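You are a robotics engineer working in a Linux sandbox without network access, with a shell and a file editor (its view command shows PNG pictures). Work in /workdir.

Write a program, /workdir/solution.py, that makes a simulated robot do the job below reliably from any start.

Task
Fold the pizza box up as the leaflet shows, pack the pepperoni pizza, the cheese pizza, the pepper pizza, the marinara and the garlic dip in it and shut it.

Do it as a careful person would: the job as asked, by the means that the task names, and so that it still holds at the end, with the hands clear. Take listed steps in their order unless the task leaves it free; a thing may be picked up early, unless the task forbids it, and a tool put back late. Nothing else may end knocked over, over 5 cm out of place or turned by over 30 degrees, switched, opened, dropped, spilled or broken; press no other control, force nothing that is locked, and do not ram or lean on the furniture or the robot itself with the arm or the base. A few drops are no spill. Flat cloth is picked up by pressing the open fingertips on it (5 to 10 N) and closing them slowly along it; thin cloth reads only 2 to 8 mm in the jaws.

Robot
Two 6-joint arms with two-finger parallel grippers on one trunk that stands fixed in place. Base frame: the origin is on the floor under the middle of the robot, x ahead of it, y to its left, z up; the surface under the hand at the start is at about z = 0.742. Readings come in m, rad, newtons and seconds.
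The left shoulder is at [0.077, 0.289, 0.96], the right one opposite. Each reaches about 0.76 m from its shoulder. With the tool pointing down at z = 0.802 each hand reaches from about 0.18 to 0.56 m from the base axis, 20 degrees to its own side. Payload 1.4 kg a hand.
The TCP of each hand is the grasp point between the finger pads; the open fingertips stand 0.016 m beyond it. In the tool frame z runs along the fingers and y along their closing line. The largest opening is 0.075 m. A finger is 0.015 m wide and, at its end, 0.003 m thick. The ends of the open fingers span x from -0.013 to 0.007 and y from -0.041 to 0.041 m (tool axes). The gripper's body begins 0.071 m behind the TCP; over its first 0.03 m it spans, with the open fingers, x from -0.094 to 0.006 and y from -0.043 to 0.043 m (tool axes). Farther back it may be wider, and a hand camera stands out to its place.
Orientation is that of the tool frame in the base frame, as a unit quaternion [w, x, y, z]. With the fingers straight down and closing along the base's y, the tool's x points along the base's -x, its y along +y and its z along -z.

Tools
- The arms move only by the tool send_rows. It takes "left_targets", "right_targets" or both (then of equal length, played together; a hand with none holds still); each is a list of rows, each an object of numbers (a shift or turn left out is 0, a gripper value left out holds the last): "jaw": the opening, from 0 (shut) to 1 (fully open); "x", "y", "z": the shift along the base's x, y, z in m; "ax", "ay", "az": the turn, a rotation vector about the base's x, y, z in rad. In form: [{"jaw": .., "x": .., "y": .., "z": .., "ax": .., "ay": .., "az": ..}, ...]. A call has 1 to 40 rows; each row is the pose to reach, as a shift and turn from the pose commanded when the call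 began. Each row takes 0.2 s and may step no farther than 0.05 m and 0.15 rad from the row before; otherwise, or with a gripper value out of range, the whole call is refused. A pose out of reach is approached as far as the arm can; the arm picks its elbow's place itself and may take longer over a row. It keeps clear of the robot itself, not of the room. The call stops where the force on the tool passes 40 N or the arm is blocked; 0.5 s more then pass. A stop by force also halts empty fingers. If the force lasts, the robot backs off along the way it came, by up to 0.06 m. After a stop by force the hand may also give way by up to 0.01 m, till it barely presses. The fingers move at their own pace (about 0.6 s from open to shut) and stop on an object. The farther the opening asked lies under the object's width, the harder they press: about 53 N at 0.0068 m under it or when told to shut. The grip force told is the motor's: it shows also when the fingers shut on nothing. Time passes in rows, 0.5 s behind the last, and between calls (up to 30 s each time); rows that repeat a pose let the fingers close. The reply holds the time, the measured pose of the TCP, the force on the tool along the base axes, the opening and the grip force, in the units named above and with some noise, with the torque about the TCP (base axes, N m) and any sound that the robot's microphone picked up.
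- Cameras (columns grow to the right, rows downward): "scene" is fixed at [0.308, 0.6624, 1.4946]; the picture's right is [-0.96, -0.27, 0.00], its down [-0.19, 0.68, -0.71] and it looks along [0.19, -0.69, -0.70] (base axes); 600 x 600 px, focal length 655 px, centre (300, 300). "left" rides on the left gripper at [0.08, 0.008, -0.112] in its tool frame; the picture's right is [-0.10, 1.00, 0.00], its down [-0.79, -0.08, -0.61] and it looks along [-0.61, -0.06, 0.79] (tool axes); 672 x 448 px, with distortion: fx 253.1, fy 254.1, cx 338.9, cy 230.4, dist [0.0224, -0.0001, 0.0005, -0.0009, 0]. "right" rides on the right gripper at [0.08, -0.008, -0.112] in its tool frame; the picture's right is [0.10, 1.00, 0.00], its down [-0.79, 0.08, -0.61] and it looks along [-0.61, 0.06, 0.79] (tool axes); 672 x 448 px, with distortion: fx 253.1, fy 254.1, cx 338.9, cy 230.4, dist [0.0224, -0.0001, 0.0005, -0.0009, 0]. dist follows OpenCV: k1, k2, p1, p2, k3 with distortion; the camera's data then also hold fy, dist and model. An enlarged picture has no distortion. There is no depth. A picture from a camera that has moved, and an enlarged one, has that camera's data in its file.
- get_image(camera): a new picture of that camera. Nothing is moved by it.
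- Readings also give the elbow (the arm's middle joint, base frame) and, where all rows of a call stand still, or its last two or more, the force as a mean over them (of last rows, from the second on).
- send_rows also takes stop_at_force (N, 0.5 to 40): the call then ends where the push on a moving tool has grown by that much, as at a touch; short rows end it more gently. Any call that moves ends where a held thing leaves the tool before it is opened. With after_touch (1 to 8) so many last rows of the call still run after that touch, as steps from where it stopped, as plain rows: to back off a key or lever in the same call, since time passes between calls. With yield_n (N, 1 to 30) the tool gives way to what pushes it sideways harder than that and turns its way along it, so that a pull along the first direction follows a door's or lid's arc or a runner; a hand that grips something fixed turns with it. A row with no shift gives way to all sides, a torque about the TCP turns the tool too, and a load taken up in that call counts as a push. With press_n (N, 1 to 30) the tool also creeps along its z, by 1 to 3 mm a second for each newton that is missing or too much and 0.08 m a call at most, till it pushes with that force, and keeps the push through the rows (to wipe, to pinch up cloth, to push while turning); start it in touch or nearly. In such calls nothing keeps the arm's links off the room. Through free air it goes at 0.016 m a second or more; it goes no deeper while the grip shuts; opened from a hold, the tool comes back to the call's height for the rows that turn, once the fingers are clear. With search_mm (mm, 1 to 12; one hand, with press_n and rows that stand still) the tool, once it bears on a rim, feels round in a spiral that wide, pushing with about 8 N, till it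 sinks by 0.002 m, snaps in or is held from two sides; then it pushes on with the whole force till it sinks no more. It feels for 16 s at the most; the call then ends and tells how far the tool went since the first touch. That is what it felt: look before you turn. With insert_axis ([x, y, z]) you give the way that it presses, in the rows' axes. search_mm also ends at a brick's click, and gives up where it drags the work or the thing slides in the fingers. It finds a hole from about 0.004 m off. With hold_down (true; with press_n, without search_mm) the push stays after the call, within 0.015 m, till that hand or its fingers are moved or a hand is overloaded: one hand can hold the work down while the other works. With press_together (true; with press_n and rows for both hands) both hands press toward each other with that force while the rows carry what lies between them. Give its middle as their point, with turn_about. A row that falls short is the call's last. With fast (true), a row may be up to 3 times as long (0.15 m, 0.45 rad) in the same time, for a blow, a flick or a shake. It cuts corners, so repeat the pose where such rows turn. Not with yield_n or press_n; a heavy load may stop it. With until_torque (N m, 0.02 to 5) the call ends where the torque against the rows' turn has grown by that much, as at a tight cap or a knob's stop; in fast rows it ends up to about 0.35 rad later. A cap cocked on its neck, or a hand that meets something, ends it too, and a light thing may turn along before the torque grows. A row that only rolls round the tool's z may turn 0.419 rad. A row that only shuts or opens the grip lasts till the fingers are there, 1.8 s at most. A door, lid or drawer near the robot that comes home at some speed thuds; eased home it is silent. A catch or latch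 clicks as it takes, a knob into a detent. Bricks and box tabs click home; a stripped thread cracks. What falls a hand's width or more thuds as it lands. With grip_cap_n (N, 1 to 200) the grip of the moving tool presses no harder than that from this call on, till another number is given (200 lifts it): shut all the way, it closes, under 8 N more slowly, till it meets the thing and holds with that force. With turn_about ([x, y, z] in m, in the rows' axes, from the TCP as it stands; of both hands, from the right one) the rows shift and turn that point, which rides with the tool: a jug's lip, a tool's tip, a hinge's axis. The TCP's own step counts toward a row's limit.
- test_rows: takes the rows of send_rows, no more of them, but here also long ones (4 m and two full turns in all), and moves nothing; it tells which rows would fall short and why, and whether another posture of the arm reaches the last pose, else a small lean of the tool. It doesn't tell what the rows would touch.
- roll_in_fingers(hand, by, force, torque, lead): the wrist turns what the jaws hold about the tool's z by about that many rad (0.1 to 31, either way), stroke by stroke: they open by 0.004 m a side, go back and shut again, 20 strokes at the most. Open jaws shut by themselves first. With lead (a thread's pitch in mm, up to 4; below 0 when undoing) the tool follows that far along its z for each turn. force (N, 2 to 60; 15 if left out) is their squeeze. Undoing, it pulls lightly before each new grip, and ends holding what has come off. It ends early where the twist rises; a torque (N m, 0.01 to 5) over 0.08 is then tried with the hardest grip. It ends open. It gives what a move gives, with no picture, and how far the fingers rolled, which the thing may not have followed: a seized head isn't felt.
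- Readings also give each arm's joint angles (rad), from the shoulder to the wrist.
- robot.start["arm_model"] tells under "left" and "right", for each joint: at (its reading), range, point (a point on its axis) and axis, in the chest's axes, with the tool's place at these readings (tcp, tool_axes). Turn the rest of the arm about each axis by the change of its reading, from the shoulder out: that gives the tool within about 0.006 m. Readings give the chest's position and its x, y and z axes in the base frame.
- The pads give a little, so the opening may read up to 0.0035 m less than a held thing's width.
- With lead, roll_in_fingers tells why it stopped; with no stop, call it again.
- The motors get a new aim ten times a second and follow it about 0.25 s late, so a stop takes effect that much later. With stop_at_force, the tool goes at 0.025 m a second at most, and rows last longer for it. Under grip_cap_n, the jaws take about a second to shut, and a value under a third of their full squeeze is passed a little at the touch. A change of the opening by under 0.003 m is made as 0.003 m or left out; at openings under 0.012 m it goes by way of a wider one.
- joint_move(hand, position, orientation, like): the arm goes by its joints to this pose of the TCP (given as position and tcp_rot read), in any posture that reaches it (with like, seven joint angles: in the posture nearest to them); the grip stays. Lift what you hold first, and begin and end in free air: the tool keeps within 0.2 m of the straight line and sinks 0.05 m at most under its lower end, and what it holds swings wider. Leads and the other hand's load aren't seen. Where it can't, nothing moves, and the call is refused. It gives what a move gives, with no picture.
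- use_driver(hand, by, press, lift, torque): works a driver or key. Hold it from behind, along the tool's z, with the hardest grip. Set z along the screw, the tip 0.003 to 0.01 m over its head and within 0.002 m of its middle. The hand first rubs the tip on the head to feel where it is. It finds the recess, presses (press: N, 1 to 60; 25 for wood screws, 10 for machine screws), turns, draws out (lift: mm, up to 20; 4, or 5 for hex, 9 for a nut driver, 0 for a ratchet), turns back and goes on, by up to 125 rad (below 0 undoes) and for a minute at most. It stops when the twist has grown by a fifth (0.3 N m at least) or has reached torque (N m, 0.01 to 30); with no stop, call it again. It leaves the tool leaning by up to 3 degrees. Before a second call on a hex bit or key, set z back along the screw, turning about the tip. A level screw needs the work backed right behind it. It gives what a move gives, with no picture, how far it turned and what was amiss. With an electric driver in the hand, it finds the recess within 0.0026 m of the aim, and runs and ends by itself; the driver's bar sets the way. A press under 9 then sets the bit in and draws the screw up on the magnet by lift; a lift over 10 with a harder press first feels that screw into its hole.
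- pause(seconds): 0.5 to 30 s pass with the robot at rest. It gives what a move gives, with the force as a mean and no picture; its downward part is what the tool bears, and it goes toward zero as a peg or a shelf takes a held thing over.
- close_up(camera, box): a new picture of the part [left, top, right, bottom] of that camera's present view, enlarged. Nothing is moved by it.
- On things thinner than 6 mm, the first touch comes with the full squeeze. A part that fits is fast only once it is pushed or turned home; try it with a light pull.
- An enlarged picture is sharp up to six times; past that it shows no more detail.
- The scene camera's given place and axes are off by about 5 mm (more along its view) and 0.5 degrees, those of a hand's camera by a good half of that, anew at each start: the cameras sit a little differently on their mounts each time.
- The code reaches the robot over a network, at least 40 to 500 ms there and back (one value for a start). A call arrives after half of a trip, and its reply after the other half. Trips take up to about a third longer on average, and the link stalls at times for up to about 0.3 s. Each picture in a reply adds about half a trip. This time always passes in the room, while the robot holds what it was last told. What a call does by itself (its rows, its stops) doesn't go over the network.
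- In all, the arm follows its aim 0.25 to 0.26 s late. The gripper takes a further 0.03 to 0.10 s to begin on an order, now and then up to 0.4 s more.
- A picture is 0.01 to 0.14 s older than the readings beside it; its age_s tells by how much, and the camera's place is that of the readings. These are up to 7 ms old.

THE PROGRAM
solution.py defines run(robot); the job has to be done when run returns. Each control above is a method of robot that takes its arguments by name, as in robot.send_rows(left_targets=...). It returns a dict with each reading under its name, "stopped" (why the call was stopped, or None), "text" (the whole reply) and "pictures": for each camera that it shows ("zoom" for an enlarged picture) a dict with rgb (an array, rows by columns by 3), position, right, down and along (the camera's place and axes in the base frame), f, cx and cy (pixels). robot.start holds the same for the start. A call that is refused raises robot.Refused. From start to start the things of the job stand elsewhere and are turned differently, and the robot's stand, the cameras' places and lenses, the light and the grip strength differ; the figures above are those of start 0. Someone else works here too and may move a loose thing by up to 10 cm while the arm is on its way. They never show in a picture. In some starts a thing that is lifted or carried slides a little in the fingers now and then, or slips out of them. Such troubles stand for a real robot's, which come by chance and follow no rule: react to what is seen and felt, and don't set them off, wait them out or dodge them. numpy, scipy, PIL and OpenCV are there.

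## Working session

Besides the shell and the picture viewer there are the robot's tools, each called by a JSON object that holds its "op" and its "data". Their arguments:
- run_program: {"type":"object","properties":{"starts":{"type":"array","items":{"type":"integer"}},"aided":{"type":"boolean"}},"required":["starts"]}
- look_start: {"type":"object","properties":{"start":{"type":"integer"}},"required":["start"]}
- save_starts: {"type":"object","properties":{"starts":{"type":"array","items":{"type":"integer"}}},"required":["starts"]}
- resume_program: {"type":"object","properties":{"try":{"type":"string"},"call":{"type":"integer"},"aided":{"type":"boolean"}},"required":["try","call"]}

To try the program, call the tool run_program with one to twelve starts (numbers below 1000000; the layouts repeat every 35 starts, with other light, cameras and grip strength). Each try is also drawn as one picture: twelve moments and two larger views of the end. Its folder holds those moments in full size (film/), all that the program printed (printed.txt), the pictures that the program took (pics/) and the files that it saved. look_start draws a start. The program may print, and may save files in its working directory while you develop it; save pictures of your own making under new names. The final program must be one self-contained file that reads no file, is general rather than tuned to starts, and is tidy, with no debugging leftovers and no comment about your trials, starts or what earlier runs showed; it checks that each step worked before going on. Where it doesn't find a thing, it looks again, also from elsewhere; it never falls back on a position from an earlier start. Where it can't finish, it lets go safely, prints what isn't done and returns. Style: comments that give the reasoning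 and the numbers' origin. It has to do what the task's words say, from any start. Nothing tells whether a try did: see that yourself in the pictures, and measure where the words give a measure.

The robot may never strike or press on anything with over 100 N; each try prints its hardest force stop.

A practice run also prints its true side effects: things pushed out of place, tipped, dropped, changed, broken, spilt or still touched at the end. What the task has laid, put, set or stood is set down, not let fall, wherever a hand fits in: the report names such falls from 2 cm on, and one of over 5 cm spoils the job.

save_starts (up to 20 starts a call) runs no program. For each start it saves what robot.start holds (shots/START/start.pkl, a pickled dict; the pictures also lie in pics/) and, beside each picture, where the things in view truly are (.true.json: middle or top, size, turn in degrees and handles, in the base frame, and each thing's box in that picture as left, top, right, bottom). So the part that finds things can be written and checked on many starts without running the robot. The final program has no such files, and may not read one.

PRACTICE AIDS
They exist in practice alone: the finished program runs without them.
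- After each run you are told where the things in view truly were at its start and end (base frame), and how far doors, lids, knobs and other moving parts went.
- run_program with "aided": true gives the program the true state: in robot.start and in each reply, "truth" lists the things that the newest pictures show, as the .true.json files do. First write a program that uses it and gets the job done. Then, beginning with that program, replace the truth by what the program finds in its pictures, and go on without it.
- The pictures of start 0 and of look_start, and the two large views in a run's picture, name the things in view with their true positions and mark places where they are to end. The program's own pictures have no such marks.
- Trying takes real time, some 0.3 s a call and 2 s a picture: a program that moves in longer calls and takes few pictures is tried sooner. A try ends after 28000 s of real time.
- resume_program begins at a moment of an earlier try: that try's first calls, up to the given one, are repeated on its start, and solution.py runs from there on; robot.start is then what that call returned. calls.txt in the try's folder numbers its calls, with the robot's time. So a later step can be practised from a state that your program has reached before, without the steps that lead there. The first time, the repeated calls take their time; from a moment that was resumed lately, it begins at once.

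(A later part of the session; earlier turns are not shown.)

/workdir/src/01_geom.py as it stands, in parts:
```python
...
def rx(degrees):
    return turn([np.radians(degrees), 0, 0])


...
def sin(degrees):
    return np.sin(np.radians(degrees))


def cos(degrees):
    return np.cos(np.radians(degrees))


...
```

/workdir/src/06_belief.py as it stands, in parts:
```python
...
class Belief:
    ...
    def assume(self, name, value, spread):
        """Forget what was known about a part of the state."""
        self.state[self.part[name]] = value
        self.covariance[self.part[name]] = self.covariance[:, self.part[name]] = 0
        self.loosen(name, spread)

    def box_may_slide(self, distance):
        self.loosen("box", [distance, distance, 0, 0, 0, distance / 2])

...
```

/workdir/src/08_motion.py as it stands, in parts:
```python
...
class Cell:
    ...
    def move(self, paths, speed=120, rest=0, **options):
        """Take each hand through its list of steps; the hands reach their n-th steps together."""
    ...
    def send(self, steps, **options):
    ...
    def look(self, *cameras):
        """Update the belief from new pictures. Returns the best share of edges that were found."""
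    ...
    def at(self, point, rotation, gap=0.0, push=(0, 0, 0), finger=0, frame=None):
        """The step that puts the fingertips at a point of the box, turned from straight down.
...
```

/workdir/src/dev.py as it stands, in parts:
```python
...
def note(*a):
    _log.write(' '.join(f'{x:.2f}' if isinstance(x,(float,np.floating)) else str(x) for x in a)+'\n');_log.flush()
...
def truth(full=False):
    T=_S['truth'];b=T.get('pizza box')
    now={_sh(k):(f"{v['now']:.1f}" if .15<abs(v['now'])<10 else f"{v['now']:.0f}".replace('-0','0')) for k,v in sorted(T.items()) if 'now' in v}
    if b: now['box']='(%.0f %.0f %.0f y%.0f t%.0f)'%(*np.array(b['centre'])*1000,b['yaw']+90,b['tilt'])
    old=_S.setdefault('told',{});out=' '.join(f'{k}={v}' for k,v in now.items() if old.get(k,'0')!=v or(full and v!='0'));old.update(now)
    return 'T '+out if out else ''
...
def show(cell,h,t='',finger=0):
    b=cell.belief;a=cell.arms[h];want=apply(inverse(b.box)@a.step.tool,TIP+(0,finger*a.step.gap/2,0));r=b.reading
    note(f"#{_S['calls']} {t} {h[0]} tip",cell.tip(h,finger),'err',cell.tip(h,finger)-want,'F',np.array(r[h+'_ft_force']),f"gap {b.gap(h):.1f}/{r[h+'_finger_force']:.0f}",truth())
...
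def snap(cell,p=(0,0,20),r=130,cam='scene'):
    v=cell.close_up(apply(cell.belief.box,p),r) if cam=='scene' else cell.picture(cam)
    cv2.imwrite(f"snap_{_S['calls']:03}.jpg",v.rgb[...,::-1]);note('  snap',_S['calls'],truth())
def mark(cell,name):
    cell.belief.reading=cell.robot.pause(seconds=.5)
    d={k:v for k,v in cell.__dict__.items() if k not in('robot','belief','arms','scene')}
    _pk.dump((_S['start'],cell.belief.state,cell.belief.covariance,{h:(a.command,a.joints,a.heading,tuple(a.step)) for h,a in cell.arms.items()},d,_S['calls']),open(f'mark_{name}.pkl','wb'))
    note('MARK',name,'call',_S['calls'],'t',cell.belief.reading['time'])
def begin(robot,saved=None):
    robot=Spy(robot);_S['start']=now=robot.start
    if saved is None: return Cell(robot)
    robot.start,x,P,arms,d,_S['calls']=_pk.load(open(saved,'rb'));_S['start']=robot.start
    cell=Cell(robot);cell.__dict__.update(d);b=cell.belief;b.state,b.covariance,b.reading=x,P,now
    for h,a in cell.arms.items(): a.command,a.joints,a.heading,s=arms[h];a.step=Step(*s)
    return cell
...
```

View /workdir/v/m.png

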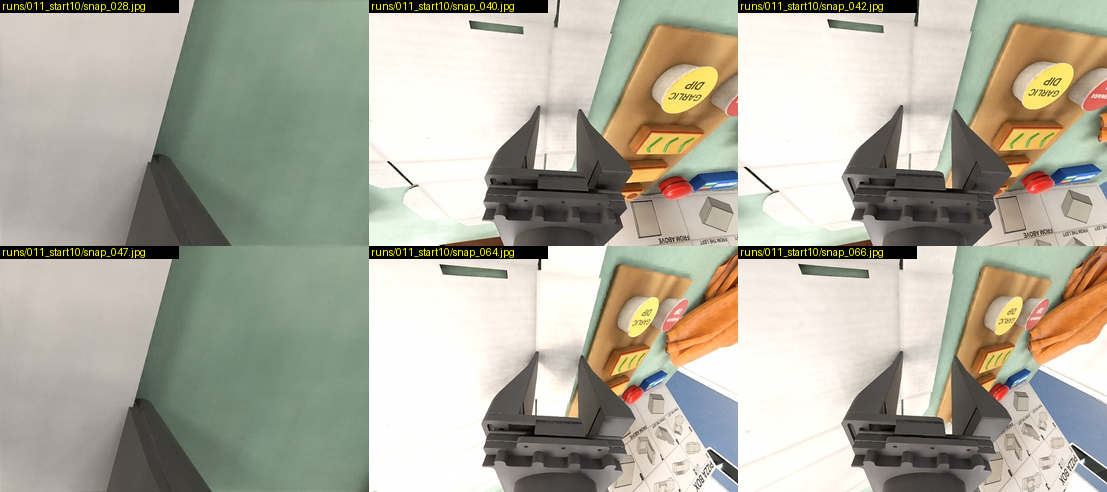

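```bash
cd /workdir && cat > exp.py <<'E'
def run(robot):
    cell=begin(robot,'/workdir/m.pkl');b=cell.belief;at=cell.at
    cell.move({'left':[at((0,149,60),rx(-15)),at((-40,330,150),rx(0))],'right':[at((0,0,20),rx(15))]},speed=120)
    cap,N,Y=12,24,72
    R=rx(-5.5)
    cell.move({'right':[at((0,Y,15),R,gap=74,finger=-1)]},speed=80,rest=2)
    b.box_may_slide(3);cell.look('right')
    mark(cell,'over')
    cell.move({'right':[at((0,Y,1.5),R,gap=74,finger=-1),at((0,Y,1.5),R,gap=74,finger=-1,push=(0,0,-N))]},speed=40)
    def st(a,g=None):
        if g is None:
            d=91.5-Y-3;w=a+np.degrees(np.arcsin(d*sin(a)/50));g=np.hypot(d+50*cos(w),50*sin(w))-4
        s=at((0,Y+3,1.5),rx(a),gap=g,finger=-1,push=(0,0,-N));return s._replace(gap=0)
    cell.send({'right':[st(-5,74-k) for k in range(2,9,2)]+[st(-5)]*2},grip_cap_n=cap)
    show(cell,'right','in',-1);show(cell,'right','out',1)
    cell.send({'right':[st(a) for a in np.arange(0,61,5)]})
    show(cell,'right','in',-1);show(cell,'right','out',1)
    snap(cell,cam='right')
    cell.send({'right':[at((0,Y+3,1.5),rx(60),gap=g,finger=-1,push=(0,0,-N*k)) for g,k in ((60,1),(65,.7),(70,.4),(74,.3),(74,.3))]})
    snap(cell,cam='right')
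    cell.move({'right':[at((0,Y,8),rx(60),gap=74,finger=-1),at((0,87,8),rx(0),gap=70,finger=-1)]},speed=100)
    b.box_may_slide(5);b.assume('left',50,20);cell.look('right')
    mark(cell,'half')
    P=(0,0,-6)
    cell.move({'right':[at((0,87,1.5),rx(0),gap=60,finger=-1,push=P),at((0,87,1.5),rx(0),gap=4,finger=-1,push=P)]},speed=30,rest=2)
    show(cell,'right','closed',-1)
    for a in (0,15,30,45,55):
        cell.move({'right':[at((0,87,1.5),rx(0),gap=4,finger=-1,push=P),at((0,87,1.5+2*sin(a)),rx(a),gap=4,finger=-1,push=P)]},speed=80,rest=2)
        show(cell,'right',a,-1);note(b.reading['right_moment'])
        cell.move({'right':[at((0,87,1.5),rx(max(a-25,0)),gap=4,finger=-1,push=P),at((0,91,10),rx(0),gap=74)]},speed=80,rest=2)
        show(cell,'right','free',-1)
        if a in(0,55):snap(cell,cam='right')
        if a==30:
            cell.robot.pause(seconds=20);note('later',truth())
E
./mk
```

```text
(no output)
```

{"op": "resume_program", "data": {"try": "006_start10", "call": 22, "aided": true}}

```text
start 10: the program ran to its end; ended at 95 s after 27 calls; force stops 0; side effects: none; picture: runs/012_start10/film.png
truly, at the start (base frame, m): pizza box middle [0.381, -0.158, 0.737], turned -94.0 degrees; pepperoni pizza middle [0.582, 0.08, 0.753], turned -96.0 degrees; pizza box inside top [0.383, -0.158, 0.738], turned -94.0 degrees; cheese pizza middle [0.509, 0.088, 0.753], turned -94.0 degrees; pepper pizza middle [0.435, 0.096, 0.753], turned -97.0 degrees; marinara middle [0.368, 0.144, 0.754], turned -96.0 degrees; garlic dip middle [0.359, 0.065, 0.754], turned -96.0 degrees; orange t-shirt middle [0.399, 0.347, 0.762], its own corners (two of the hem, then the upper outer ends) [[0.416, 0.289, 0.741], [0.373, 0.32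, 0.737], [0.434, 0.352, 0.736], [0.254, 0.362, 0.742]], the middle of its top edge [0.366, 0.391, 0.737], 20% lying open; pizza box left front ear middle [0.286, -0.036, 0.737], turned to -0.0 degrees (shut 90.0, open 0.0); pizza box wall top middle [0.252, -0.15, 0.737], turned to -0.0 degrees (shut 90.0, open 0.0); pizza box front wall middle [0.28, -0.152, 0.737], turned to -0.0 degrees (shut 90.0, open 0.0); pizza box inner wall middle [0.225, -0.148, 0.737], turned to 0.0 degrees (shut 90.0, open 0.0); wooden serving board middle [0.468, 0.093, 0.739], turned -96.0 degrees; pizza box left side middle [0.388, -0.042, 0.737], turned to 0.0 degrees (shut 90.0, open 0.0); pizza box right front ear middle [0.271, -0.268, 0.737], turned to -0.0 degrees (shut 90.0, open 0.0); yo-yo middle [0.592, 0.209, 0.751], turned -96.0 degrees
truly, at the end (base frame, m): pizza box middle [0.39, -0.186, 0.737], turned -93.0 degrees; pepperoni pizza middle [0.582, 0.08, 0.753], turned -96.0 degrees; pizza box inside top [0.391, -0.186, 0.738], turned -93.0 degrees; cheese pizza middle [0.509, 0.088, 0.753], turned -94.0 degrees; pepper pizza middle [0.435, 0.096, 0.753], turned -97.0 degrees; marinara middle [0.368, 0.144, 0.754], turned -96.0 degrees; garlic dip middle [0.359, 0.065, 0.754], turned -96.0 degrees; pizza box left side middle [0.396, -0.074, 0.75], turned to 31.7 degrees (shut 90.0, open 0.0); pizza box left front ear middle [0.294, -0.068, 0.75], turned to 0.0 degrees (shut 90.0, open 0.0); pizza box left back ear middle [0.497, -0.08, 0.75], turned to 0.0 degrees (shut 90.0, open 0.0); pizza box front wall middle [0.288, -0.18, 0.737], turned to 0.0 degrees (shut 90.0, open 0.0); pizza box back wall middle [0.491, -0.192, 0.737], turned to 0.0 degrees (shut 90.0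, open 0.0); pizza box wall top middle [0.261, -0.179, 0.737], turned to -0.0 degrees (shut 90.0, open 0.0); pizza box inner wall middle [0.233, -0.177, 0.737], turned to 0.0 degrees (shut 90.0, open 0.0); wooden serving board middle [0.468, 0.093, 0.739], turned -96.0 degrees; pizza box left lid wing middle [0.596, -0.092, 0.737], turned to 0.0 degrees (shut 90.0, open 0.0)
truly, parts that move: pizza box left front ear turns from 90 (shut) to 0 (open) degrees: -0 at the start, -0 to -0 on the way, 0 at the end; pizza box wall top turns from 90 (shut) to 0 (open) degrees: -0 at the start, -0 to -0 on the way, -0 at the end; pizza box front wall turns from 90 (shut) to 0 (open) degrees: -0 at the start, -0 to 0.1 on the way, 0 at the end; pizza box inner wall turns from 90 (shut) to 0 (open) degrees: 0 at the start, 0 to 0 on the way, 0 at the end; pizza box left side turns from 90 (shut) to 0 (open) degrees: 0 at the start, 0 to 73.2 on the way, 31.7 at the end; pizza box right front ear turns from 90 (shut) to 0 (open) degrees: -0 at the start, -0 to -0 on the way, 0 at the end; pizza box back wall turns from 90 (shut) to 0 (open) degrees: 0 at the start, 0 to 0 on the way, 0 at the end; pizza box left back ear turns from 90 (shut) to 0 (open) degrees: 0 at the start, 0 to 0 on the way, 0 at the end
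```

```bash
cd /workdir && ./last 3 0.55 'snap*' 'fit*'
```

```text
runs/012_start10
  look 025_right q=0.98 E [ 379.2 -156.3  738.8   -3.4]  T box=(381 -158 737 y-4 t0)
MARK over call 26 t 28.90
#28 in r tip [-1.8 80.4 -0.6] err [ -1.8 -25.6   0.6] F [ 2.2  2.2 23.5] gap 61.6/14 T box=(381 -155 737 y-4 t0)
#28 out r tip [ -1.4 142.   -3.8] err [-1.4 35.9 -2.6] F [ 2.2  2.2 23.5] gap 61.6/14 
#29 in r tip [-4.7 81.5 -1. ] err [ -4.7  -6.5 -25.1] F [ 0.1  5.3 21.9] gap 38.2/0 T L=28 box=(382 -161 737 y-3 t0)
#29 out r tip [ -4.6 101.2  31.8] err [-4.6 13.2  7.7] F [ 0.1  5.3 21.9] gap 38.2/0 
  snap 30 
  snap 32 T box=(382 -162 737 y-3 t0)
  look 034_right q=0.97 E [ 380.7 -164.7  738.7   -2.5] L=27 T L=28 box=(382 -167 737 y-3 t0)
MARK half call 35 t 42.70
#36 closed r tip [ 2.6 83.7  4.4] err [ 2.6 -3.3  2.9] F [-0.3  4.2  6.8] gap 39.8/8 T L=24 box=(381 -177 737 y-4 t0)
#37 0 r tip [ 2.6 83.7  4.4] err [ 2.6 -3.3  2.9] F [-1.   3.2  6.9] gap 39.8/7 
[-0.1, 0.05, 0.0]
#38 free r tip [-2.9 57.8  9.6] err [-2.9  3.8 -0.4] F [-0.6  0.6 -1.8] gap 74.0/0 
  snap 39 
#40 15 r tip [ 2.4 72.2  2.8] err [  2.4 -14.8   0.8] F [-0.3  0.   8.4] gap 43.9/11 T L=36 box=(383 -186 737 y-4 t0)
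[-0.21, -0.01, -0.03]
#41 free r tip [-0.3 56.9 11.9] err [-0.3  2.9  1.9] F [-2.4 -0.2 -0.1] gap 74.1/0 T L=26 box=(383 -187 737 y-4 t0)
#42 30 r tip [ 0.4 68.6  2.4] err [  0.4 -18.4  -0.1] F [-1.1 -2.5 13.7] gap 43.8/11 T L=50 box=(384 -190 737 y-4 t0)
[-0.4, -0.11, 0.02]
#43 free r tip [-0.4 55.7  9.7] err [-0.4  1.7 -0.3] F [-1.4 -0.9  0.2] gap 74.0/0 T L=26 box=(384 -191 737 y-4 t0)
later 
#45 45 r tip [ 1.1 75.   3.1] err [  1.1 -12.    0.2] F [ 0.  -4.  13.7] gap 43.7/9 T L=61 box=(386 -184 737 y-5 t0)
[-0.36, 0.01, -0.01]
#46 free r tip [-0.9 55.1 10.5] err [-0.9  1.1  0.5] F [-1.3  0.4 -0.3] gap 74.2/0 T L=26 box=(386 -190 737 y-4 t0)
#47 55 r tip [ 2.1 81.1  5.2] err [ 2.1 -5.9  2. ] F [-0.9 -3.2 14. ] gap 41.8/8 T L=73 box=(390 -178 737 y-5 t0)
[-0.29, -0.04, 0.0]
#48 free r tip [-1.6 55.3  9.7] err [-1.6  1.3 -0.3] F [-0.9 -1.2  1.5] gap 74.0/0 T L=32 box=(390 -186 737 y-3 t0)
  snap 49 
```

View /workdir/v/m.png

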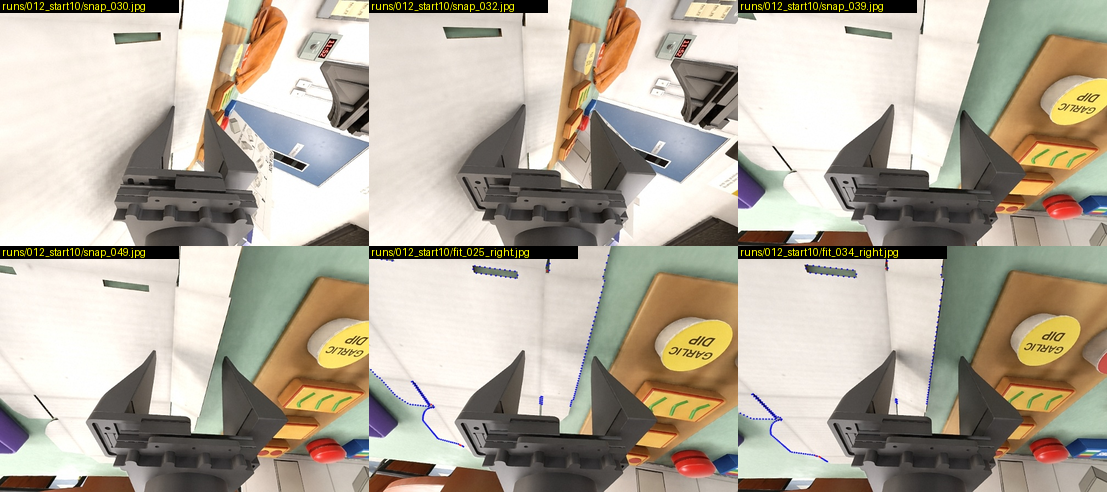

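```bash
cd /workdir && cp runs/012_start10/mark_half.pkl m.pkl && cat > exp.py <<'E'
def run(robot):
    cell=begin(robot,'/workdir/m.pkl');b=cell.belief;at=cell.at
    cell.move({'right':[at((0,115,50),rx(0),gap=70),at((0,-10,30),rx(25)),at((0,-10,1.5),rx(25))]},speed=100)
    cell.move({'right':[at((0,-10,1.5),rx(25),push=(0,0,-15))]},speed=60)
    R=rx(-50)
    cell.move({'left':[at((0,170,80),R)]},speed=120)
    b.box_may_slide(3);cell.look('left','right')
    cell.move({'left':[at((0,150,14),R),at((0,128,10),R)]},speed=60,rest=2);show(cell,'left')
    def w(a,r=38): return at((0,91.5+r*cos(a)+3*sin(a),r*sin(a)-3*cos(a)),R)
    last=40
    for a in (60,90,105,120,135,150,165):
        cell.move({'left':[w(x) for x in np.arange(last,a+1,5)]},speed=50,rest=3);show(cell,'left',a)
        last=max(a-70,20)
        cell.move({'left':[w(x) for x in np.arange(a,last-1,-5)]},speed=50,rest=2);show(cell,'left','back')
        if a in(120,165):snap(cell,cam='right')
    cell.robot.pause(seconds=30);note('later',truth())
    cell.robot.pause(seconds=30);note('later',truth())
E
./mk
```

```text
(no output)
```

{"op": "resume_program", "data": {"try": "012_start10", "call": 35, "aided": true}}

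```text
start 10: the program ran to its end; ended at 172 s after 24 calls; force stops 0; side effects: pz box is still touched; pz box left side is still touched; picture: runs/013_start10/film.png
truly, at the start (base frame, m): pizza box middle [0.381, -0.158, 0.737], turned -94.0 degrees; pepperoni pizza middle [0.582, 0.08, 0.753], turned -96.0 degrees; pizza box inside top [0.383, -0.158, 0.738], turned -94.0 degrees; cheese pizza middle [0.509, 0.088, 0.753], turned -94.0 degrees; pepper pizza middle [0.435, 0.096, 0.753], turned -97.0 degrees; marinara middle [0.368, 0.144, 0.754], turned -96.0 degrees; garlic dip middle [0.359, 0.065, 0.754], turned -96.0 degrees; orange t-shirt middle [0.399, 0.347, 0.762], its own corners (two of the hem, then the upper outer ends) [[0.416, 0.289, 0.741], [0.373, 0.32, 0.737], [0.434, 0.352, 0.736], [0.254, 0.362, 0.742]], the middle of its top edge [0.366, 0.391, 0.737], 20% lying open; pizza box left front ear middle [0.286, -0.036, 0.737], turned to -0.0 degrees (shut 90.0, open 0.0); pizza box wall top middle [0.252, -0.15, 0.737], turned to -0.0 degrees (shut 90.0, open 0.0); pizza box front wall middle [0.28, -0.152, 0.737], turned to -0.0 degrees (shut 90.0, open 0.0); pizza box inner wall middle [0.225, -0.148, 0.737], turned to 0.0 degrees (shut 90.0, open 0.0); wooden serving board middle [0.468, 0.093, 0.739], turned -96.0 degrees; pizza box left side middle [0.388, -0.042, 0.737], turned to 0.0 degrees (shut 90.0, open 0.0); pizza box right front ear middle [0.271, -0.268, 0.737], turned to -0.0 degrees (shut 90.0, open 0.0); yo-yo middle [0.592, 0.209, 0.751], turned -96.0 degrees
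truly, at the end (base frame, m): pizza box middle [0.383, -0.16, 0.737], turned -93.0 degrees; pepperoni pizza middle [0.582, 0.08, 0.753], turned -96.0 degrees; pizza box inside top [0.385, -0.16, 0.738], turned -93.0 degrees; cheese pizza middle [0.509, 0.088, 0.753], turned -94.0 degrees; pepper pizza middle [0.435, 0.096, 0.753], turned -97.0 degrees; marinara middle [0.368, 0.144, 0.754], turned -96.0 degrees; garlic dip middle [0.359, 0.065, 0.754], turned -96.0 degrees; pizza box left side middle [0.389, -0.055, 0.757], turned to 55.4 degrees (shut 90.0, open 0.0); pizza box right side middle [0.377, -0.276, 0.737], turned to 0.0 degrees (shut 90.0, open 0.0); pizza box left front ear middle [0.286, -0.049, 0.757], turned to 0.0 degrees (shut 90.0, open 0.0); pizza box back wall middle [0.484, -0.165, 0.737], turned to 0.0 degrees (shut 90.0, open 0.0); pizza box left back ear middle [0.489, -0.06, 0.757], turned to 0.0 degrees (shut 90.0, open 0.0); pizza box front wall middle [0.282, -0.155, 0.737], turned to 0.1 degrees (shut 90.0, open 0.0); pizza box right back ear middle [0.478, -0.281, 0.737], turned to 0.1 degrees (shut 90.0, open 0.0); pizza box wall top middle [0.254, -0.153, 0.737], turned to -0.0 degrees (shut 90.0, open 0.0); pizza box right front ear middle [0.275, -0.27, 0.737], turned to 0.0 degrees (shut 90.0, open 0.0)
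truly, parts that move: pizza box left front ear turns from 90 (shut) to 0 (open) degrees: -0 at the start, -0 to -0 on the way, 0 at the end; pizza box wall top turns from 90 (shut) to 0 (open) degrees: -0 at the start, -0 to -0 on the way, -0 at the end; pizza box front wall turns from 90 (shut) to 0 (open) degrees: -0 at the start, -0 to 0.1 on the way, 0.1 at the end; pizza box inner wall turns from 90 (shut) to 0 (open) degrees: 0 at the start, 0 to 0 on the way, -0 at the end; pizza box left side turns from 90 (shut) to 0 (open) degrees: 0 at the start, 0 to 61.2 on the way, 55.4 at the end; pizza box right front ear turns from 90 (shut) to 0 (open) degrees: -0 at the start, -0 to -0 on the way, 0 at the end; pizza box back wall turns from 90 (shut) to 0 (open) degrees: 0 at the start, 0 to 0 on the way, 0 at the end; pizza box left back ear turns from 90 (shut) to 0 (open) degrees: 0 at the start, 0 to 0 on the way, 0 at the end
```

```bash
cd /workdir && ./last 4 0.45 'snap*' 'fit*'
```

```text
runs/013_start10
  look 039_left q=0.86 E [ 380.3 -157.6  738.6   -2.7] L=27 T L=28 box=(383 -160 737 y-3 t0)
  look 040_right q=0.96 E [ 381.1 -157.   738.2   -2.7] L=27 T L=28 box=(383 -160 737 y-3 t0)
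#41  l tip [  0.1 127.1  10. ] err [ 0.1 -0.9 -0. ] F [-0.3  3.   0.7] gap 0.0/38 
#42 60 l tip [  0.  120.   21.1] err [  0.    6.9 -10.3] F [ 0.3  2.6 -1.3] gap 0.0/38 T L=43
#43 back l tip [  0.4 128.2   9.6] err [ 0.4 -0.1 -0.6] F [ 0.3 -0.2  1. ] gap 0.0/37 T L=29
#44 90 l tip [ -1.9 109.8  22.6] err [ -1.9  15.3 -15.4] F [-1.9  4.2  0.3] gap 0.0/37 T L=54
#45 back l tip [ -0.9 128.    9.3] err [-0.9 -0.3 -0.8] F [-0.1  1.1  0.2] gap 0.0/37 T L=29
#46 105 l tip [ -0.7 104.3  18.1] err [ -0.7  19.7 -19.4] F [-1.6  6.2 -0.3] gap 0.0/38 T L=57
#47 back l tip [ -1.9 124.9  15.7] err [-1.9  0.6 -3.6] F [0.  0.5 0.6] gap 0.0/38 T L=37
#48 120 l tip [-1.  99.2 11.5] err [ -1.   24.1 -22.9] F [-0.5  7.5 -0.1] gap 0.0/38 T L=58
#49 back l tip [ -4.8 120.3  16.3] err [ -4.8   2.1 -10.9] F [-1.4 -0.1  0. ] gap 0.0/37 T L=42
  snap 50 
#51 135 l tip [-2.1 94.6  5.2] err [ -2.1  27.9 -23.8] F [-0.8  9.2 -0.5] gap 0.0/37 T L=60
#52 back l tip [ -5.1 114.8  18.5] err [ -5.1   4.5 -14.6] F [ 0.5 -0.6 -2.6] gap 0.0/37 T L=48
#53 150 l tip [-0.3 91.8  1. ] err [ -0.3  31.7 -20.6] F [-1.4 11.9  2.3] gap 0.0/38 T L=61
#54 back l tip [ -4.8 109.5  18.5] err [ -4.8   8.5 -18.4] F [ 1.1  0.1 -3.3] gap 0.0/37 T L=53
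#55 165 l tip [-3.  91.5  0.6] err [ -3.   36.  -12.2] F [-3.3 18.1  8.3] gap 0.0/38 T L=61
#56 back l tip [ -5.7 103.9  14.7] err [ -5.7  12.7 -23.4] F [ 0.6  0.8 -3.1] gap 0.0/38 T L=55
  snap 57 
later 
later 
```

View /workdir/v/m.png

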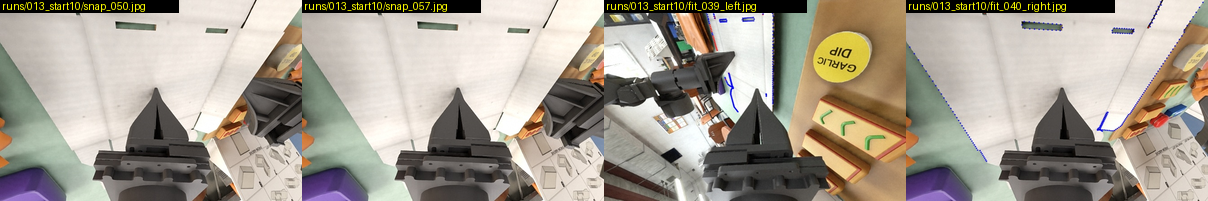

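```bash
cd /workdir && cat > exp.py <<'E'
def run(robot):
    cell=begin(robot,'/workdir/m.pkl');b=cell.belief;at=cell.at
    def w(a,r=25,gap=0,t=None): return at((0,91.5+r*cos(a),r*sin(a)),rx(a-90 if t is None else t),gap=gap)
    cell.move({'right':[at((0,115,50),rx(0),gap=70),w(35,65,36,-45),w(45,25,32)]},speed=80,rest=1)
    cell.move({'right':[w(45,25,0)]},speed=80,rest=3,grip_cap_n=20);show(cell,'right','pinch')
    cur=45
    for a in (75,90,105,120,135,150):
        cell.move({'right':[w(x) for x in np.arange(cur,a+1,5)]},speed=80,rest=3);show(cell,'right',a);note(b.reading['right_moment'])
        cur=max(45,a-35)
        cell.move({'right':[w(x) for x in np.arange(a,cur-1,-5)]+[w(cur,30,50)]},speed=80,rest=2);show(cell,'right','free');note(b.reading['right_moment'])
        b.box_may_slide(3);b.assume('left',cur,15);cell.look('right')
        if a<150:cell.move({'right':[w(cur,25,0)]},speed=80,rest=3)
    cell.robot.pause(seconds=30);note('later',truth())
    cell.robot.pause(seconds=30);note('later',truth())
E
./mk
```

```text
(no output)
```

{"op": "resume_program", "data": {"try": "012_start10", "call": 35, "aided": true}}

```text
start 10: the program ran to its end; ended at 165 s after 27 calls; force stops 0; side effects: none; picture: runs/014_start10/film.png
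truly, at the start (base frame, m): pizza box middle [0.381, -0.158, 0.737], turned -94.0 degrees; pepperoni pizza middle [0.582, 0.08, 0.753], turned -96.0 degrees; pizza box inside top [0.383, -0.158, 0.738], turned -94.0 degrees; cheese pizza middle [0.509, 0.088, 0.753], turned -94.0 degrees; pepper pizza middle [0.435, 0.096, 0.753], turned -97.0 degrees; marinara middle [0.368, 0.144, 0.754], turned -96.0 degrees; garlic dip middle [0.359, 0.065, 0.754], turned -96.0 degrees; orange t-shirt middle [0.399, 0.347, 0.762], its own corners (two of the hem, then the upper outer ends) [[0.416, 0.289, 0.741], [0.373, 0.32, 0.737], [0.434, 0.352, 0.736], [0.254, 0.362, 0.742]], the middle of its top edge [0.366, 0.391, 0.737], 20% lying open; pizza box left front ear middle [0.286, -0.036, 0.737], turned to -0.0 degrees (shut 90.0, open 0.0); pizza box wall top middle [0.252, -0.15, 0.737], turned to -0.0 degrees (shut 90.0, open 0.0); pizza box front wall middle [0.28, -0.152, 0.737], turned to -0.0 degrees (shut 90.0, open 0.0); pizza box inner wall middle [0.225, -0.148, 0.737], turned to 0.0 degrees (shut 90.0, open 0.0); wooden serving board middle [0.468, 0.093, 0.739], turned -96.0 degrees; pizza box left side middle [0.388, -0.042, 0.737], turned to 0.0 degrees (shut 90.0, open 0.0); pizza box right front ear middle [0.271, -0.268, 0.737], turned to -0.0 degrees (shut 90.0, open 0.0); yo-yo middle [0.592, 0.209, 0.751], turned -96.0 degrees
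truly, at the end (base frame, m): pizza box middle [0.381, -0.172, 0.737], turned -92.0 degrees; pepperoni pizza middle [0.582, 0.08, 0.753], turned -96.0 degrees; pizza box inside top [0.382, -0.172, 0.738], turned -92.0 degrees; cheese pizza middle [0.509, 0.088, 0.753], turned -94.0 degrees; pepper pizza middle [0.435, 0.096, 0.753], turned -97.0 degrees; marinara middle [0.368, 0.144, 0.754], turned -96.0 degrees; garlic dip middle [0.359, 0.065, 0.754], turned -96.0 degrees; pizza box left side middle [0.383, -0.059, 0.748], turned to 27.4 degrees (shut 90.0, open 0.0); pizza box left front ear middle [0.281, -0.056, 0.748], turned to 0.0 degrees (shut 90.0, open 0.0); pizza box front wall middle [0.279, -0.17, 0.737], turned to 0.1 degrees (shut 90.0, open 0.0); pizza box left back ear middle [0.484, -0.062, 0.748], turned to 0.0 degrees (shut 90.0, open 0.0); pizza box wall top middle [0.251, -0.169, 0.737], turned to -0.0 degrees (shut 90.0, open 0.0); pizza box back wall middle [0.482, -0.175, 0.737], turned to -0.0 degrees (shut 90.0, open 0.0); pizza box inner wall middle [0.224, -0.168, 0.737], turned to -0.0 degrees (shut 90.0, open 0.0); pizza box right side middle [0.377, -0.288, 0.737], turned to 0.0 degrees (shut 90.0, open 0.0); wooden serving board middle [0.468, 0.093, 0.739], turned -96.0 degrees
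truly, parts that move: pizza box left front ear turns from 90 (shut) to 0 (open) degrees: -0 at the start, -0 to -0 on the way, 0 at the end; pizza box wall top turns from 90 (shut) to 0 (open) degrees: -0 at the start, -0 to -0 on the way, -0 at the end; pizza box front wall turns from 90 (shut) to 0 (open) degrees: -0 at the start, -0 to 0.1 on the way, 0.1 at the end; pizza box inner wall turns from 90 (shut) to 0 (open) degrees: 0 at the start, 0 to 0 on the way, -0 at the end; pizza box left side turns from 90 (shut) to 0 (open) degrees: 0 at the start, 0 to 27.5 on the way, 27.4 at the end; pizza box right front ear turns from 90 (shut) to 0 (open) degrees: -0 at the start, -0 to -0 on the way, 0 at the end; pizza box left back ear turns from 90 (shut) to 0 (open) degrees: 0 at the start, 0 to 0 on the way, 0 at the end; pizza box back wall turns from 90 (shut) to 0 (open) degrees: -0 at the start, -0 to -0 on the way, -0 at the end
```

```bash
cd /workdir && ./last 3 0.45 'fit*'
```

```text
runs/014_start10
out of reach right 38.51 [387.8 -25.2 794.3] [0.8 1.4 0.4 1.5 1.9 0.9]
out of reach right 108.51 [388.  -21.1 792.6] [0.8 1.4 0.4 1.5 2.  0.9]
out of reach right 117.61 [388.2 -17.  790.8] [0.8 1.4 0.4 1.5 2.  1. ]
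out of reach right 127.45 [388.4 -12.9 789.1] [0.8 1.4 0.4 1.4 2.  1. ]
out of reach right 138.45 [388.5  -8.8 787.3] [0.8 1.4 0.4 1.4 2.1 1.1]
out of reach right 136.99 [388.  -20.7 780.8] [0.8 1.4 0.4 1.4 2.1 1. ]
out of reach right 135.62 [387.5 -32.5 774.3] [0.8 1.4 0.4 1.4 2.1 1. ]
out of reach right 134.30 [387.  -44.4 767.7] [0.8 1.5 0.4 1.5 2.1 1. ]
out of reach right 134.30 [387.  -44.4 767.7] [0.8 1.5 0.4 1.5 2.1 1. ]
STOPPED None ['right hand out of reach, approached as far as the arm can: row 11 (row 11: the arm would meet the other arm; short by 0.011 m and 0.052 rad)']
out of reach right 14.85 [413.8 -16.9 749.1] [0.8 1.7 0.  1.5 2.1 1. ]
out of reach right 22.61 [407.1 -23.8 753.7] [0.8 1.7 0.  1.5 2.1 1. ]
out of reach right 49.93 [400.4 -30.6 758.4] [0.8 1.7 0.  1.5 2.1 1. ]
out of reach right 73.23 [393.7 -37.5 763.1] [0.8 1.7 0.  1.5 2.1 1. ]
out of reach right 94.81 [387.  -44.4 767.7] [0.8 1.7 0.  1.5 2.1 1. ]
out of reach right 94.81 [387.  -44.4 767.7] [0.8 1.7 0.  1.5 2.1 1. ]
out of reach right 94.81 [387.  -44.4 767.7] [0.8 1.7 0.  1.5 2.1 1. ]
out of reach right 94.81 [387.  -44.4 767.7] [0.8 1.7 0.  1.5 2.1 1. ]
STOPPED None ['right hand out of reach, approached as far as the arm can: row 1 (row 1: the arm would meet the other arm; short by 0.039 m and 0.087 rad)']
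#37 pinch r tip [ 23.6 165.   18.2] err [23.6 55.9  0.5] F [ 2.6  2.4 -1.2] gap 31.5/0 T L=28 box=(382 -167 737 y-3 t0)
out of reach right 3.34 [433.4   3.6 738.5] [0.8 1.7 0.  1.5 2.1 1. ]
out of reach right 8.51 [425.7  -4.4 743.4] [0.8 1.7 0.  1.5 2.1 1. ]
out of reach right 19.28 [417.9 -12.4 748.3] [0.8 1.7 0.  1.5 2.1 1. ]
out of reach right 37.62 [410.2 -20.4 753.1] [0.8 1.7 0.  1.5 2.1 1. ]
out of reach right 56.56 [402.5 -28.4 758. ] [0.8 1.7 0.  1.5 2.1 1. ]
out of reach right 75.66 [394.7 -36.4 762.9] [0.8 1.7 0.  1.5 2.1 1. ]
out of reach right 94.81 [387.  -44.4 767.7] [0.8 1.7 0.  1.5 2.1 1. ]
out of reach right 80.86 [386.9 -45.7 768.9] [0.8 1.7 0.  1.5 2.1 1. ]
out of reach right 61.95 [386.9 -47.  770.2] [0.8 1.7 0.  1.5 2.  1. ]
out of reach right 117.19 [386.8 -48.4 771.2] [0.8 1.4 0.4 1.5 2.  0.9]
out of reach right 89.97 [386.7 -49.8 772.3] [0.8 1.4 0.5 1.5 2.  0.9]
out of reach right 13.29 [386.7 -51.3 773.3] [0.7 1.4 0.6 1.5 2.  0.9]
STOPPED None ['right hand out of reach, approached as far as the arm can: row 1 (row 1: the arm would meet the other arm; short by 0.018 m and 0.035 rad)']
#38 75 r tip [ 24.1 165.8  20.3] err [24.1 67.9 -3.8] F [2.4 1.3 0.6] gap 16.5/0 
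[-0.02, 0.02, 0.0]
out of reach right 13.17 [386.7 -51.3 773.3] [0.7 1.4 0.6 1.5 2.  0.9]
out of reach right 76.26 [386.7 -49.8 772.3] [0.8 1.5 0.2 1.5 2.  0.9]
out of reach right 117.20 [386.8 -48.4 771.2] [0.8 1.4 0.4 1.5 2.  0.9]
out of reach right 122.61 [386.9 -47.  770.2] [0.8 1.4 0.4 1.5 2.  1. ]
out of reach right 128.42 [386.9 -45.7 768.9] [0.8 1.5 0.4 1.5 2.1 1. ]
out of reach right 134.30 [387.  -44.4 767.7] [0.8 1.5 0.4 1.5 2.1 1. ]
out of reach right 135.09 [387.1 -42.6 769.5] [0.8 1.5 0.4 1.5 2.1 1. ]
out of reach right 135.81 [387.1 -40.8 771.3] [0.8 1.5 0.4 1.5 2.1 1. ]
out of reach right 135.76 [387.1 -40.8 771.3] [0.8 1.5 0.4 1.5 2.1 1. ]
out of reach right 135.75 [387.1 -40.8 771.3] [0.8 1.5 0.4 1.5 2.1 1. ]
STOPPED None ["right hand out of reach, approached as far as the arm can: row 2 (row 2: the arm can't take that pose from this posture; short by 0.006 m and 0.07 rad)"]
#39 free r tip [ 24.  165.8  20.1] err [24.  53.1 -1.1] F [-1.3 -2.4 -0.9] gap 0.0/20 
[-0.03, 0.04, 0.02]
  look 040_right q=0.79 E [ 382.2 -166.9  738.5   -2. ] L=49 T L=28 box=(382 -167 737 y-3 t0)
out of reach right 17.51 [415.5 -12.  750.5] [0.8 1.7 0.  1.5 2.1 1. ]
out of reach right 11.56 [409.9 -18.9 753.9] [0.8 1.7 0.  1.5 2.1 1. ]
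out of reach right 34.54 [404.2 -25.8 757.3] [0.8 1.7 0.  1.5 2.1 1. ]
out of reach right 55.73 [398.6 -32.7 760.7] [0.8 1.7 0.  1.5 2.1 1. ]
out of reach right 74.91 [393.  -39.6 764.1] [0.8 1.7 0.  1.5 2.1 1. ]
out of reach right 93.07 [387.4 -46.5 767.5] [0.8 1.7 0.  1.5 2.1 1. ]
out of reach right 93.06 [387.4 -46.5 767.5] [0.8 1.7 0.  1.5 2.1 1. ]
out of reach right 93.06 [387.4 -46.5 767.5] [0.8 1.7 0.  1.5 2.1 1. ]
out of reach right 93.06 [387.4 -46.5 767.5] [0.8 1.7 0.  1.5 2.1 1. ]
STOPPED None ['right hand out of reach, approached as far as the arm can: row 1 (row 1: the arm would meet the other arm; short by 0.038 m and 0.07 rad)']
out of reach right 17.74 [434.5   1.9 738.1] [0.8 1.5 0.3 1.5 2.1 1. ]
out of reach right 37.95 [426.6  -6.1 743. ] [0.8 1.5 0.4 1.5 2.1 1. ]
out of reach right 57.20 [418.8 -14.2 747.9] [0.8 1.5 0.4 1.5 2.1 1. ]
out of reach right 76.45 [410.9 -22.3 752.8] [0.8 1.5 0.4 1.5 2.1 1. ]
out of reach right 95.71 [403.1 -30.3 757.7] [0.8 1.5 0.4 1.5 2.1 1. ]
out of reach right 114.97 [395.3 -38.4 762.6] [0.8 1.5 0.4 1.5 2.1 1. ]
out of reach right 134.23 [387.4 -46.5 767.5] [0.8 1.5 0.4 1.5 2.1 1. ]
out of reach right 128.32 [387.4 -47.8 768.7] [0.8 1.5 0.4 1.5 2.1 1. ]
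out of reach right 122.54 [387.3 -49.1 769.9] [0.8 1.4 0.4 1.5 2.1 0.9]
out of reach right 49.13 [387.3 -50.5 771. ] [0.8 1.6 0.1 1.5 2.  0.9]
out of reach right 62.09 [387.2 -52.  772.1] [0.8 1.5 0.4 1.5 2.  0.9]
out of reach right 7.52 [387.2 -53.5 773.1] [0.7 1.3 0.6 1.5 2.  0.9]
STOPPED None ['right hand out of reach, approached as far as the arm can: row 9 (row 9: joint 4 at its end (1 is at the shoulder); short by 0.006 m and 0.052 rad)']
#42 90 r tip [ -3.  138.9  39.6] err [-3.  47.4 14.6] F [-2.1 -2.1 -0.1] gap 0.0/2 
[0.05, -0.08, -0.04]
out of reach right 7.34 [387.2 -53.5 773.1] [0.7 1.3 0.6 1.5 2.  0.9]
out of reach right 62.76 [387.2 -52.  772.1] [0.8 1.5 0.4 1.5 2.  0.9]
out of reach right 79.34 [387.3 -50.5 774.2] [0.8 1.5 0.2 1.5 2.  0.9]
out of reach right 100.52 [387.3 -49.1 776.2] [0.8 1.4 0.5 1.5 2.  0.9]
out of reach right 87.76 [387.3 -49.1 776.2] [0.8 1.4 0.5 1.5 2.  0.9]
out of reach right 96.42 [387.3 -49.1 776.2] [0.8 1.4 0.5 1.5 2.  0.9]
STOPPED None ['right hand out of reach, approached as far as the arm can: row 2 (row 2: joint 4 at its end (1 is at the shoulder); short by 0.005 m and 0.052 rad)']
#43 free r tip [ -4.  138.   38.7] err [-4.  29.3 14.1] F [1.2 0.6 0.4] gap 0.0/2 
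[0.0, -0.03, 0.01]
  look 044_right q=0.89 E [ 383.  -164.9  738.3   -2.8] L=27 T L=28 box=(382 -167 737 y-3 t0)
out of reach right 47.65 [398.3 -39.6 770.4] [0.8 1.5 0.3 1.5 2.  0.9]
out of reach right 34.60 [389.5 -50.  771.9] [0.8 1.5 0.3 1.5 2.  0.9]
out of reach right 39.39 [389.5 -50.  771.9] [0.8 1.5 0.3 1.5 2.  0.9]
out of reach right 44.14 [389.5 -50.  771.9] [0.8 1.5 0.3 1.5 2.  0.9]
out of reach right 91.11 [389.5 -50.  771.9] [0.8 1.4 0.6 1.5 2.  0.9]
out of reach right 37.57 [394.3 -45.7 769.9] [0.8 1.4 0.4 1.5 2.  0.9]
out of reach right 103.50 [389.5 -50.  771.9] [0.8 1.4 0.4 1.5 2.  0.9]
out of reach right 22.78 [389.5 -51.5 772.8] [0.7 1.4 0.6 1.5 2.  0.9]
#46 105 r tip [-27.1  85.8  47. ] err [-27.1   0.8  22.8] F [ 1.2  0.5 -0.3] gap 0.0/15 T L=27 box=(381 -172 737 y-2 t0)
[0.01, 0.01, -0.01]
#47 free r tip [-25.9 104.   56.2] err [-25.9   2.2  28.1] F [-1.5 -1.9  0.4] gap 50.5/0 
[0.05, 0.01, 0.0]
  look 048_right q=0.91 E [ 379.2 -169.9  738.4   -1.3] L=77 T L=27 box=(381 -172 737 y-2 t0)
#50 120 r tip [-27.9  80.3  44.1] err [-27.9   1.3  22.5] F [0.8 0.8 0.2] gap 0.0/1 
[0.01, -0.02, -0.01]
#51 free r tip [-24.8  97.   57.7] err [-24.8   2.9  27.9] F [-0.7 -0.3 -0.3] gap 49.8/0 
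[0.01, -0.02, 0.04]
  look 052_right q=0.91 E [ 378.4 -169.7  738.4   -1.3] L=91 T L=27 box=(381 -172 737 y-2 t0)
#54 135 r tip [-27.6  75.7  42.9] err [-27.6   1.8  25.2] F [-1.  -0.1  0.8] gap 0.0/15 
[-0.02, -0.01, -0.02]
#55 free r tip [-26.2  87.6  54.1] err [-26.2   1.3  24.5] F [-0.6 -0.4 -0.8] gap 50.5/0 
[0.01, -0.02, -0.02]
  look 056_right q=0.91 E [ 378.7 -168.6  738.3   -1.3] L=105 T L=27 box=(381 -172 737 y-2 t0)
#58 150 r tip [-26.5  72.   36.8] err [-26.5   2.1  24.3] F [ 0.2 -0.1  0.3] gap 0.0/0 
[-0.04, 0.05, 0.01]
#59 free r tip [-26.4  78.6  51.2] err [-26.4  -0.2  24. ] F [-0.1 -1.2 -1.2] gap 50.5/0 
[0.05, -0.01, 0.0]
  look 060_right q=0.90 E [ 378.9 -168.6  738.3   -1.3] L=118 T L=27 box=(381 -172 737 y-2 t0)
later 
later 
```

```bash
cd /workdir
sed -i 's/cut -c1-230 $d\/log.txt;/grep -v "^out of reach" $d\/log.txt | cut -c1-200 | head -${N:-70}; grep -c "^out of reach" $d\/log.txt;/' last
cat > exp.py <<'E'
def run(robot):
    cell=begin(robot,'/workdir/m.pkl');b=cell.belief;at=cell.at
    b.box_may_slide(3);cell.look('right')
    def w(a,t,h=17,gap=0,room=0):
        g=h/np.tan(np.radians(a-t))+3/sin(a-t)
        e=np.array([0,91.5+50*cos(a)+1.5*sin(a),50*sin(a)])+rx(t)@(0,-g/2,-h)
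        return at(e,rx(t),gap=min(75,g+room) if room else 0)
    cell.move({'right':[w(28,0,room=14)]},speed=80,rest=1)
    cell.move({'right':[w(28,0)]},speed=80,rest=1,grip_cap_n=20);show(cell,'right','pinch')
    cell.move({'right':[w(a,0) for a in range(30,91,10)]},speed=60,rest=1);show(cell,'right','up')
    cur=90
    for a in (90,105,120,135,150):
        cell.move({'right':[w(x,x-90,25 if a>90 else 17) for x in np.arange(cur,a+1,5)]},speed=80,rest=3);show(cell,'right',a);note(b.reading['right_moment'])
        cur=a-35;t=max(0,cur-90)
        cell.move({'right':[w(a,a-90,25,room=10),w(cur,t,25,room=40)]},speed=80,rest=2);show(cell,'right','free');note(b.reading['right_moment'])
        b.box_may_slide(5);b.assume('left',cur,15);cell.look('right')
        if a<150:
            cell.move({'right':[w(b['left'],t,25,room=15),w(b['left'],t,25),w(t+90,t,25)]},speed=60,rest=3);cur=t+90
    cell.robot.pause(seconds=30);note('later',truth())
    cell.robot.pause(seconds=30);note('later',truth())
E
./mk
```

```text
(no output)
```

{"op": "resume_program", "data": {"try": "012_start10", "call": 35, "aided": true}}

```text
start 10: the program ran to its end; ended at 162 s after 25 calls; force stops 0; side effects: pz box left side is still touched; picture: runs/015_start10/film.png
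truly, at the start (base frame, m): pizza box middle [0.381, -0.158, 0.737], turned -94.0 degrees; pepperoni pizza middle [0.582, 0.08, 0.753], turned -96.0 degrees; pizza box inside top [0.383, -0.158, 0.738], turned -94.0 degrees; cheese pizza middle [0.509, 0.088, 0.753], turned -94.0 degrees; pepper pizza middle [0.435, 0.096, 0.753], turned -97.0 degrees; marinara middle [0.368, 0.144, 0.754], turned -96.0 degrees; garlic dip middle [0.359, 0.065, 0.754], turned -96.0 degrees; orange t-shirt middle [0.399, 0.347, 0.762], its own corners (two of the hem, then the upper outer ends) [[0.416, 0.289, 0.741], [0.373, 0.32, 0.737], [0.434, 0.352, 0.736], [0.254, 0.362, 0.742]], the middle of its top edge [0.366, 0.391, 0.737], 20% lying open; pizza box left front ear middle [0.286, -0.036, 0.737], turned to -0.0 degrees (shut 90.0, open 0.0); pizza box wall top middle [0.252, -0.15, 0.737], turned to -0.0 degrees (shut 90.0, open 0.0); pizza box front wall middle [0.28, -0.152, 0.737], turned to -0.0 degrees (shut 90.0, open 0.0); pizza box inner wall middle [0.225, -0.148, 0.737], turned to 0.0 degrees (shut 90.0, open 0.0); wooden serving board middle [0.468, 0.093, 0.739], turned -96.0 degrees; pizza box left side middle [0.388, -0.042, 0.737], turned to 0.0 degrees (shut 90.0, open 0.0); pizza box right front ear middle [0.271, -0.268, 0.737], turned to -0.0 degrees (shut 90.0, open 0.0); yo-yo middle [0.592, 0.209, 0.751], turned -96.0 degrees
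truly, at the end (base frame, m): pizza box middle [0.384, -0.224, 0.737], turned -94.0 degrees; pepperoni pizza middle [0.582, 0.08, 0.753], turned -96.0 degrees; pizza box inside top [0.385, -0.224, 0.738], turned -94.0 degrees; cheese pizza middle [0.509, 0.088, 0.753], turned -94.0 degrees; pepper pizza middle [0.435, 0.096, 0.753], turned -97.0 degrees; marinara middle [0.368, 0.144, 0.754], turned -96.0 degrees; garlic dip middle [0.359, 0.065, 0.754], turned -96.0 degrees; pizza box left side middle [0.391, -0.131, 0.761], turned to 86.7 degrees (shut 90.0, open 0.0); pizza box left back ear middle [0.491, -0.138, 0.761], turned to -1.5 degrees (shut 90.0, open 0.0); pizza box left front ear middle [0.288, -0.123, 0.761], turned to -1.4 degrees (shut 90.0, open 0.0); pizza box back wall middle [0.485, -0.232, 0.737], turned to -0.0 degrees (shut 90.0, open 0.0); pizza box front wall middle [0.283, -0.216, 0.737], turned to 0.0 degrees (shut 90.0, open 0.0); pizza box wall top middle [0.255, -0.214, 0.737], turned to -0.0 degrees (shut 90.0, open 0.0); pizza box inner wall middle [0.227, -0.212, 0.737], turned to -0.0 degrees (shut 90.0, open 0.0); pizza box right side middle [0.375, -0.34, 0.737], turned to 0.2 degrees (shut 90.0, open 0.0); pizza box left lid wing middle [0.591, -0.134, 0.737], turned to 0.1 degrees (shut 90.0, open 0.0)
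truly, parts that move: pizza box left front ear turns from 90 (shut) to 0 (open) degrees: -0 at the start, -13.8 to -0 on the way, -1.4 at the end; pizza box wall top turns from 90 (shut) to 0 (open) degrees: -0 at the start, -0 to -0 on the way, -0 at the end; pizza box front wall turns from 90 (shut) to 0 (open) degrees: -0 at the start, -0 to 0.2 on the way, 0 at the end; pizza box inner wall turns from 90 (shut) to 0 (open) degrees: 0 at the start, 0 to 0 on the way, -0 at the end; pizza box left side turns from 90 (shut) to 0 (open) degrees: 0 at the start, 0 to 143.6 on the way, 86.7 at the end; pizza box right front ear turns from 90 (shut) to 0 (open) degrees: -0 at the start, -0 to -0 on the way, -0 at the end; pizza box left back ear turns from 90 (shut) to 0 (open) degrees: 0 at the start, -13.9 to 0 on the way, -1.5 at the end; pizza box back wall turns from 90 (shut) to 0 (open) degrees: -0 at the start, -0.1 to 0.1 on the way, -0 at the end
```

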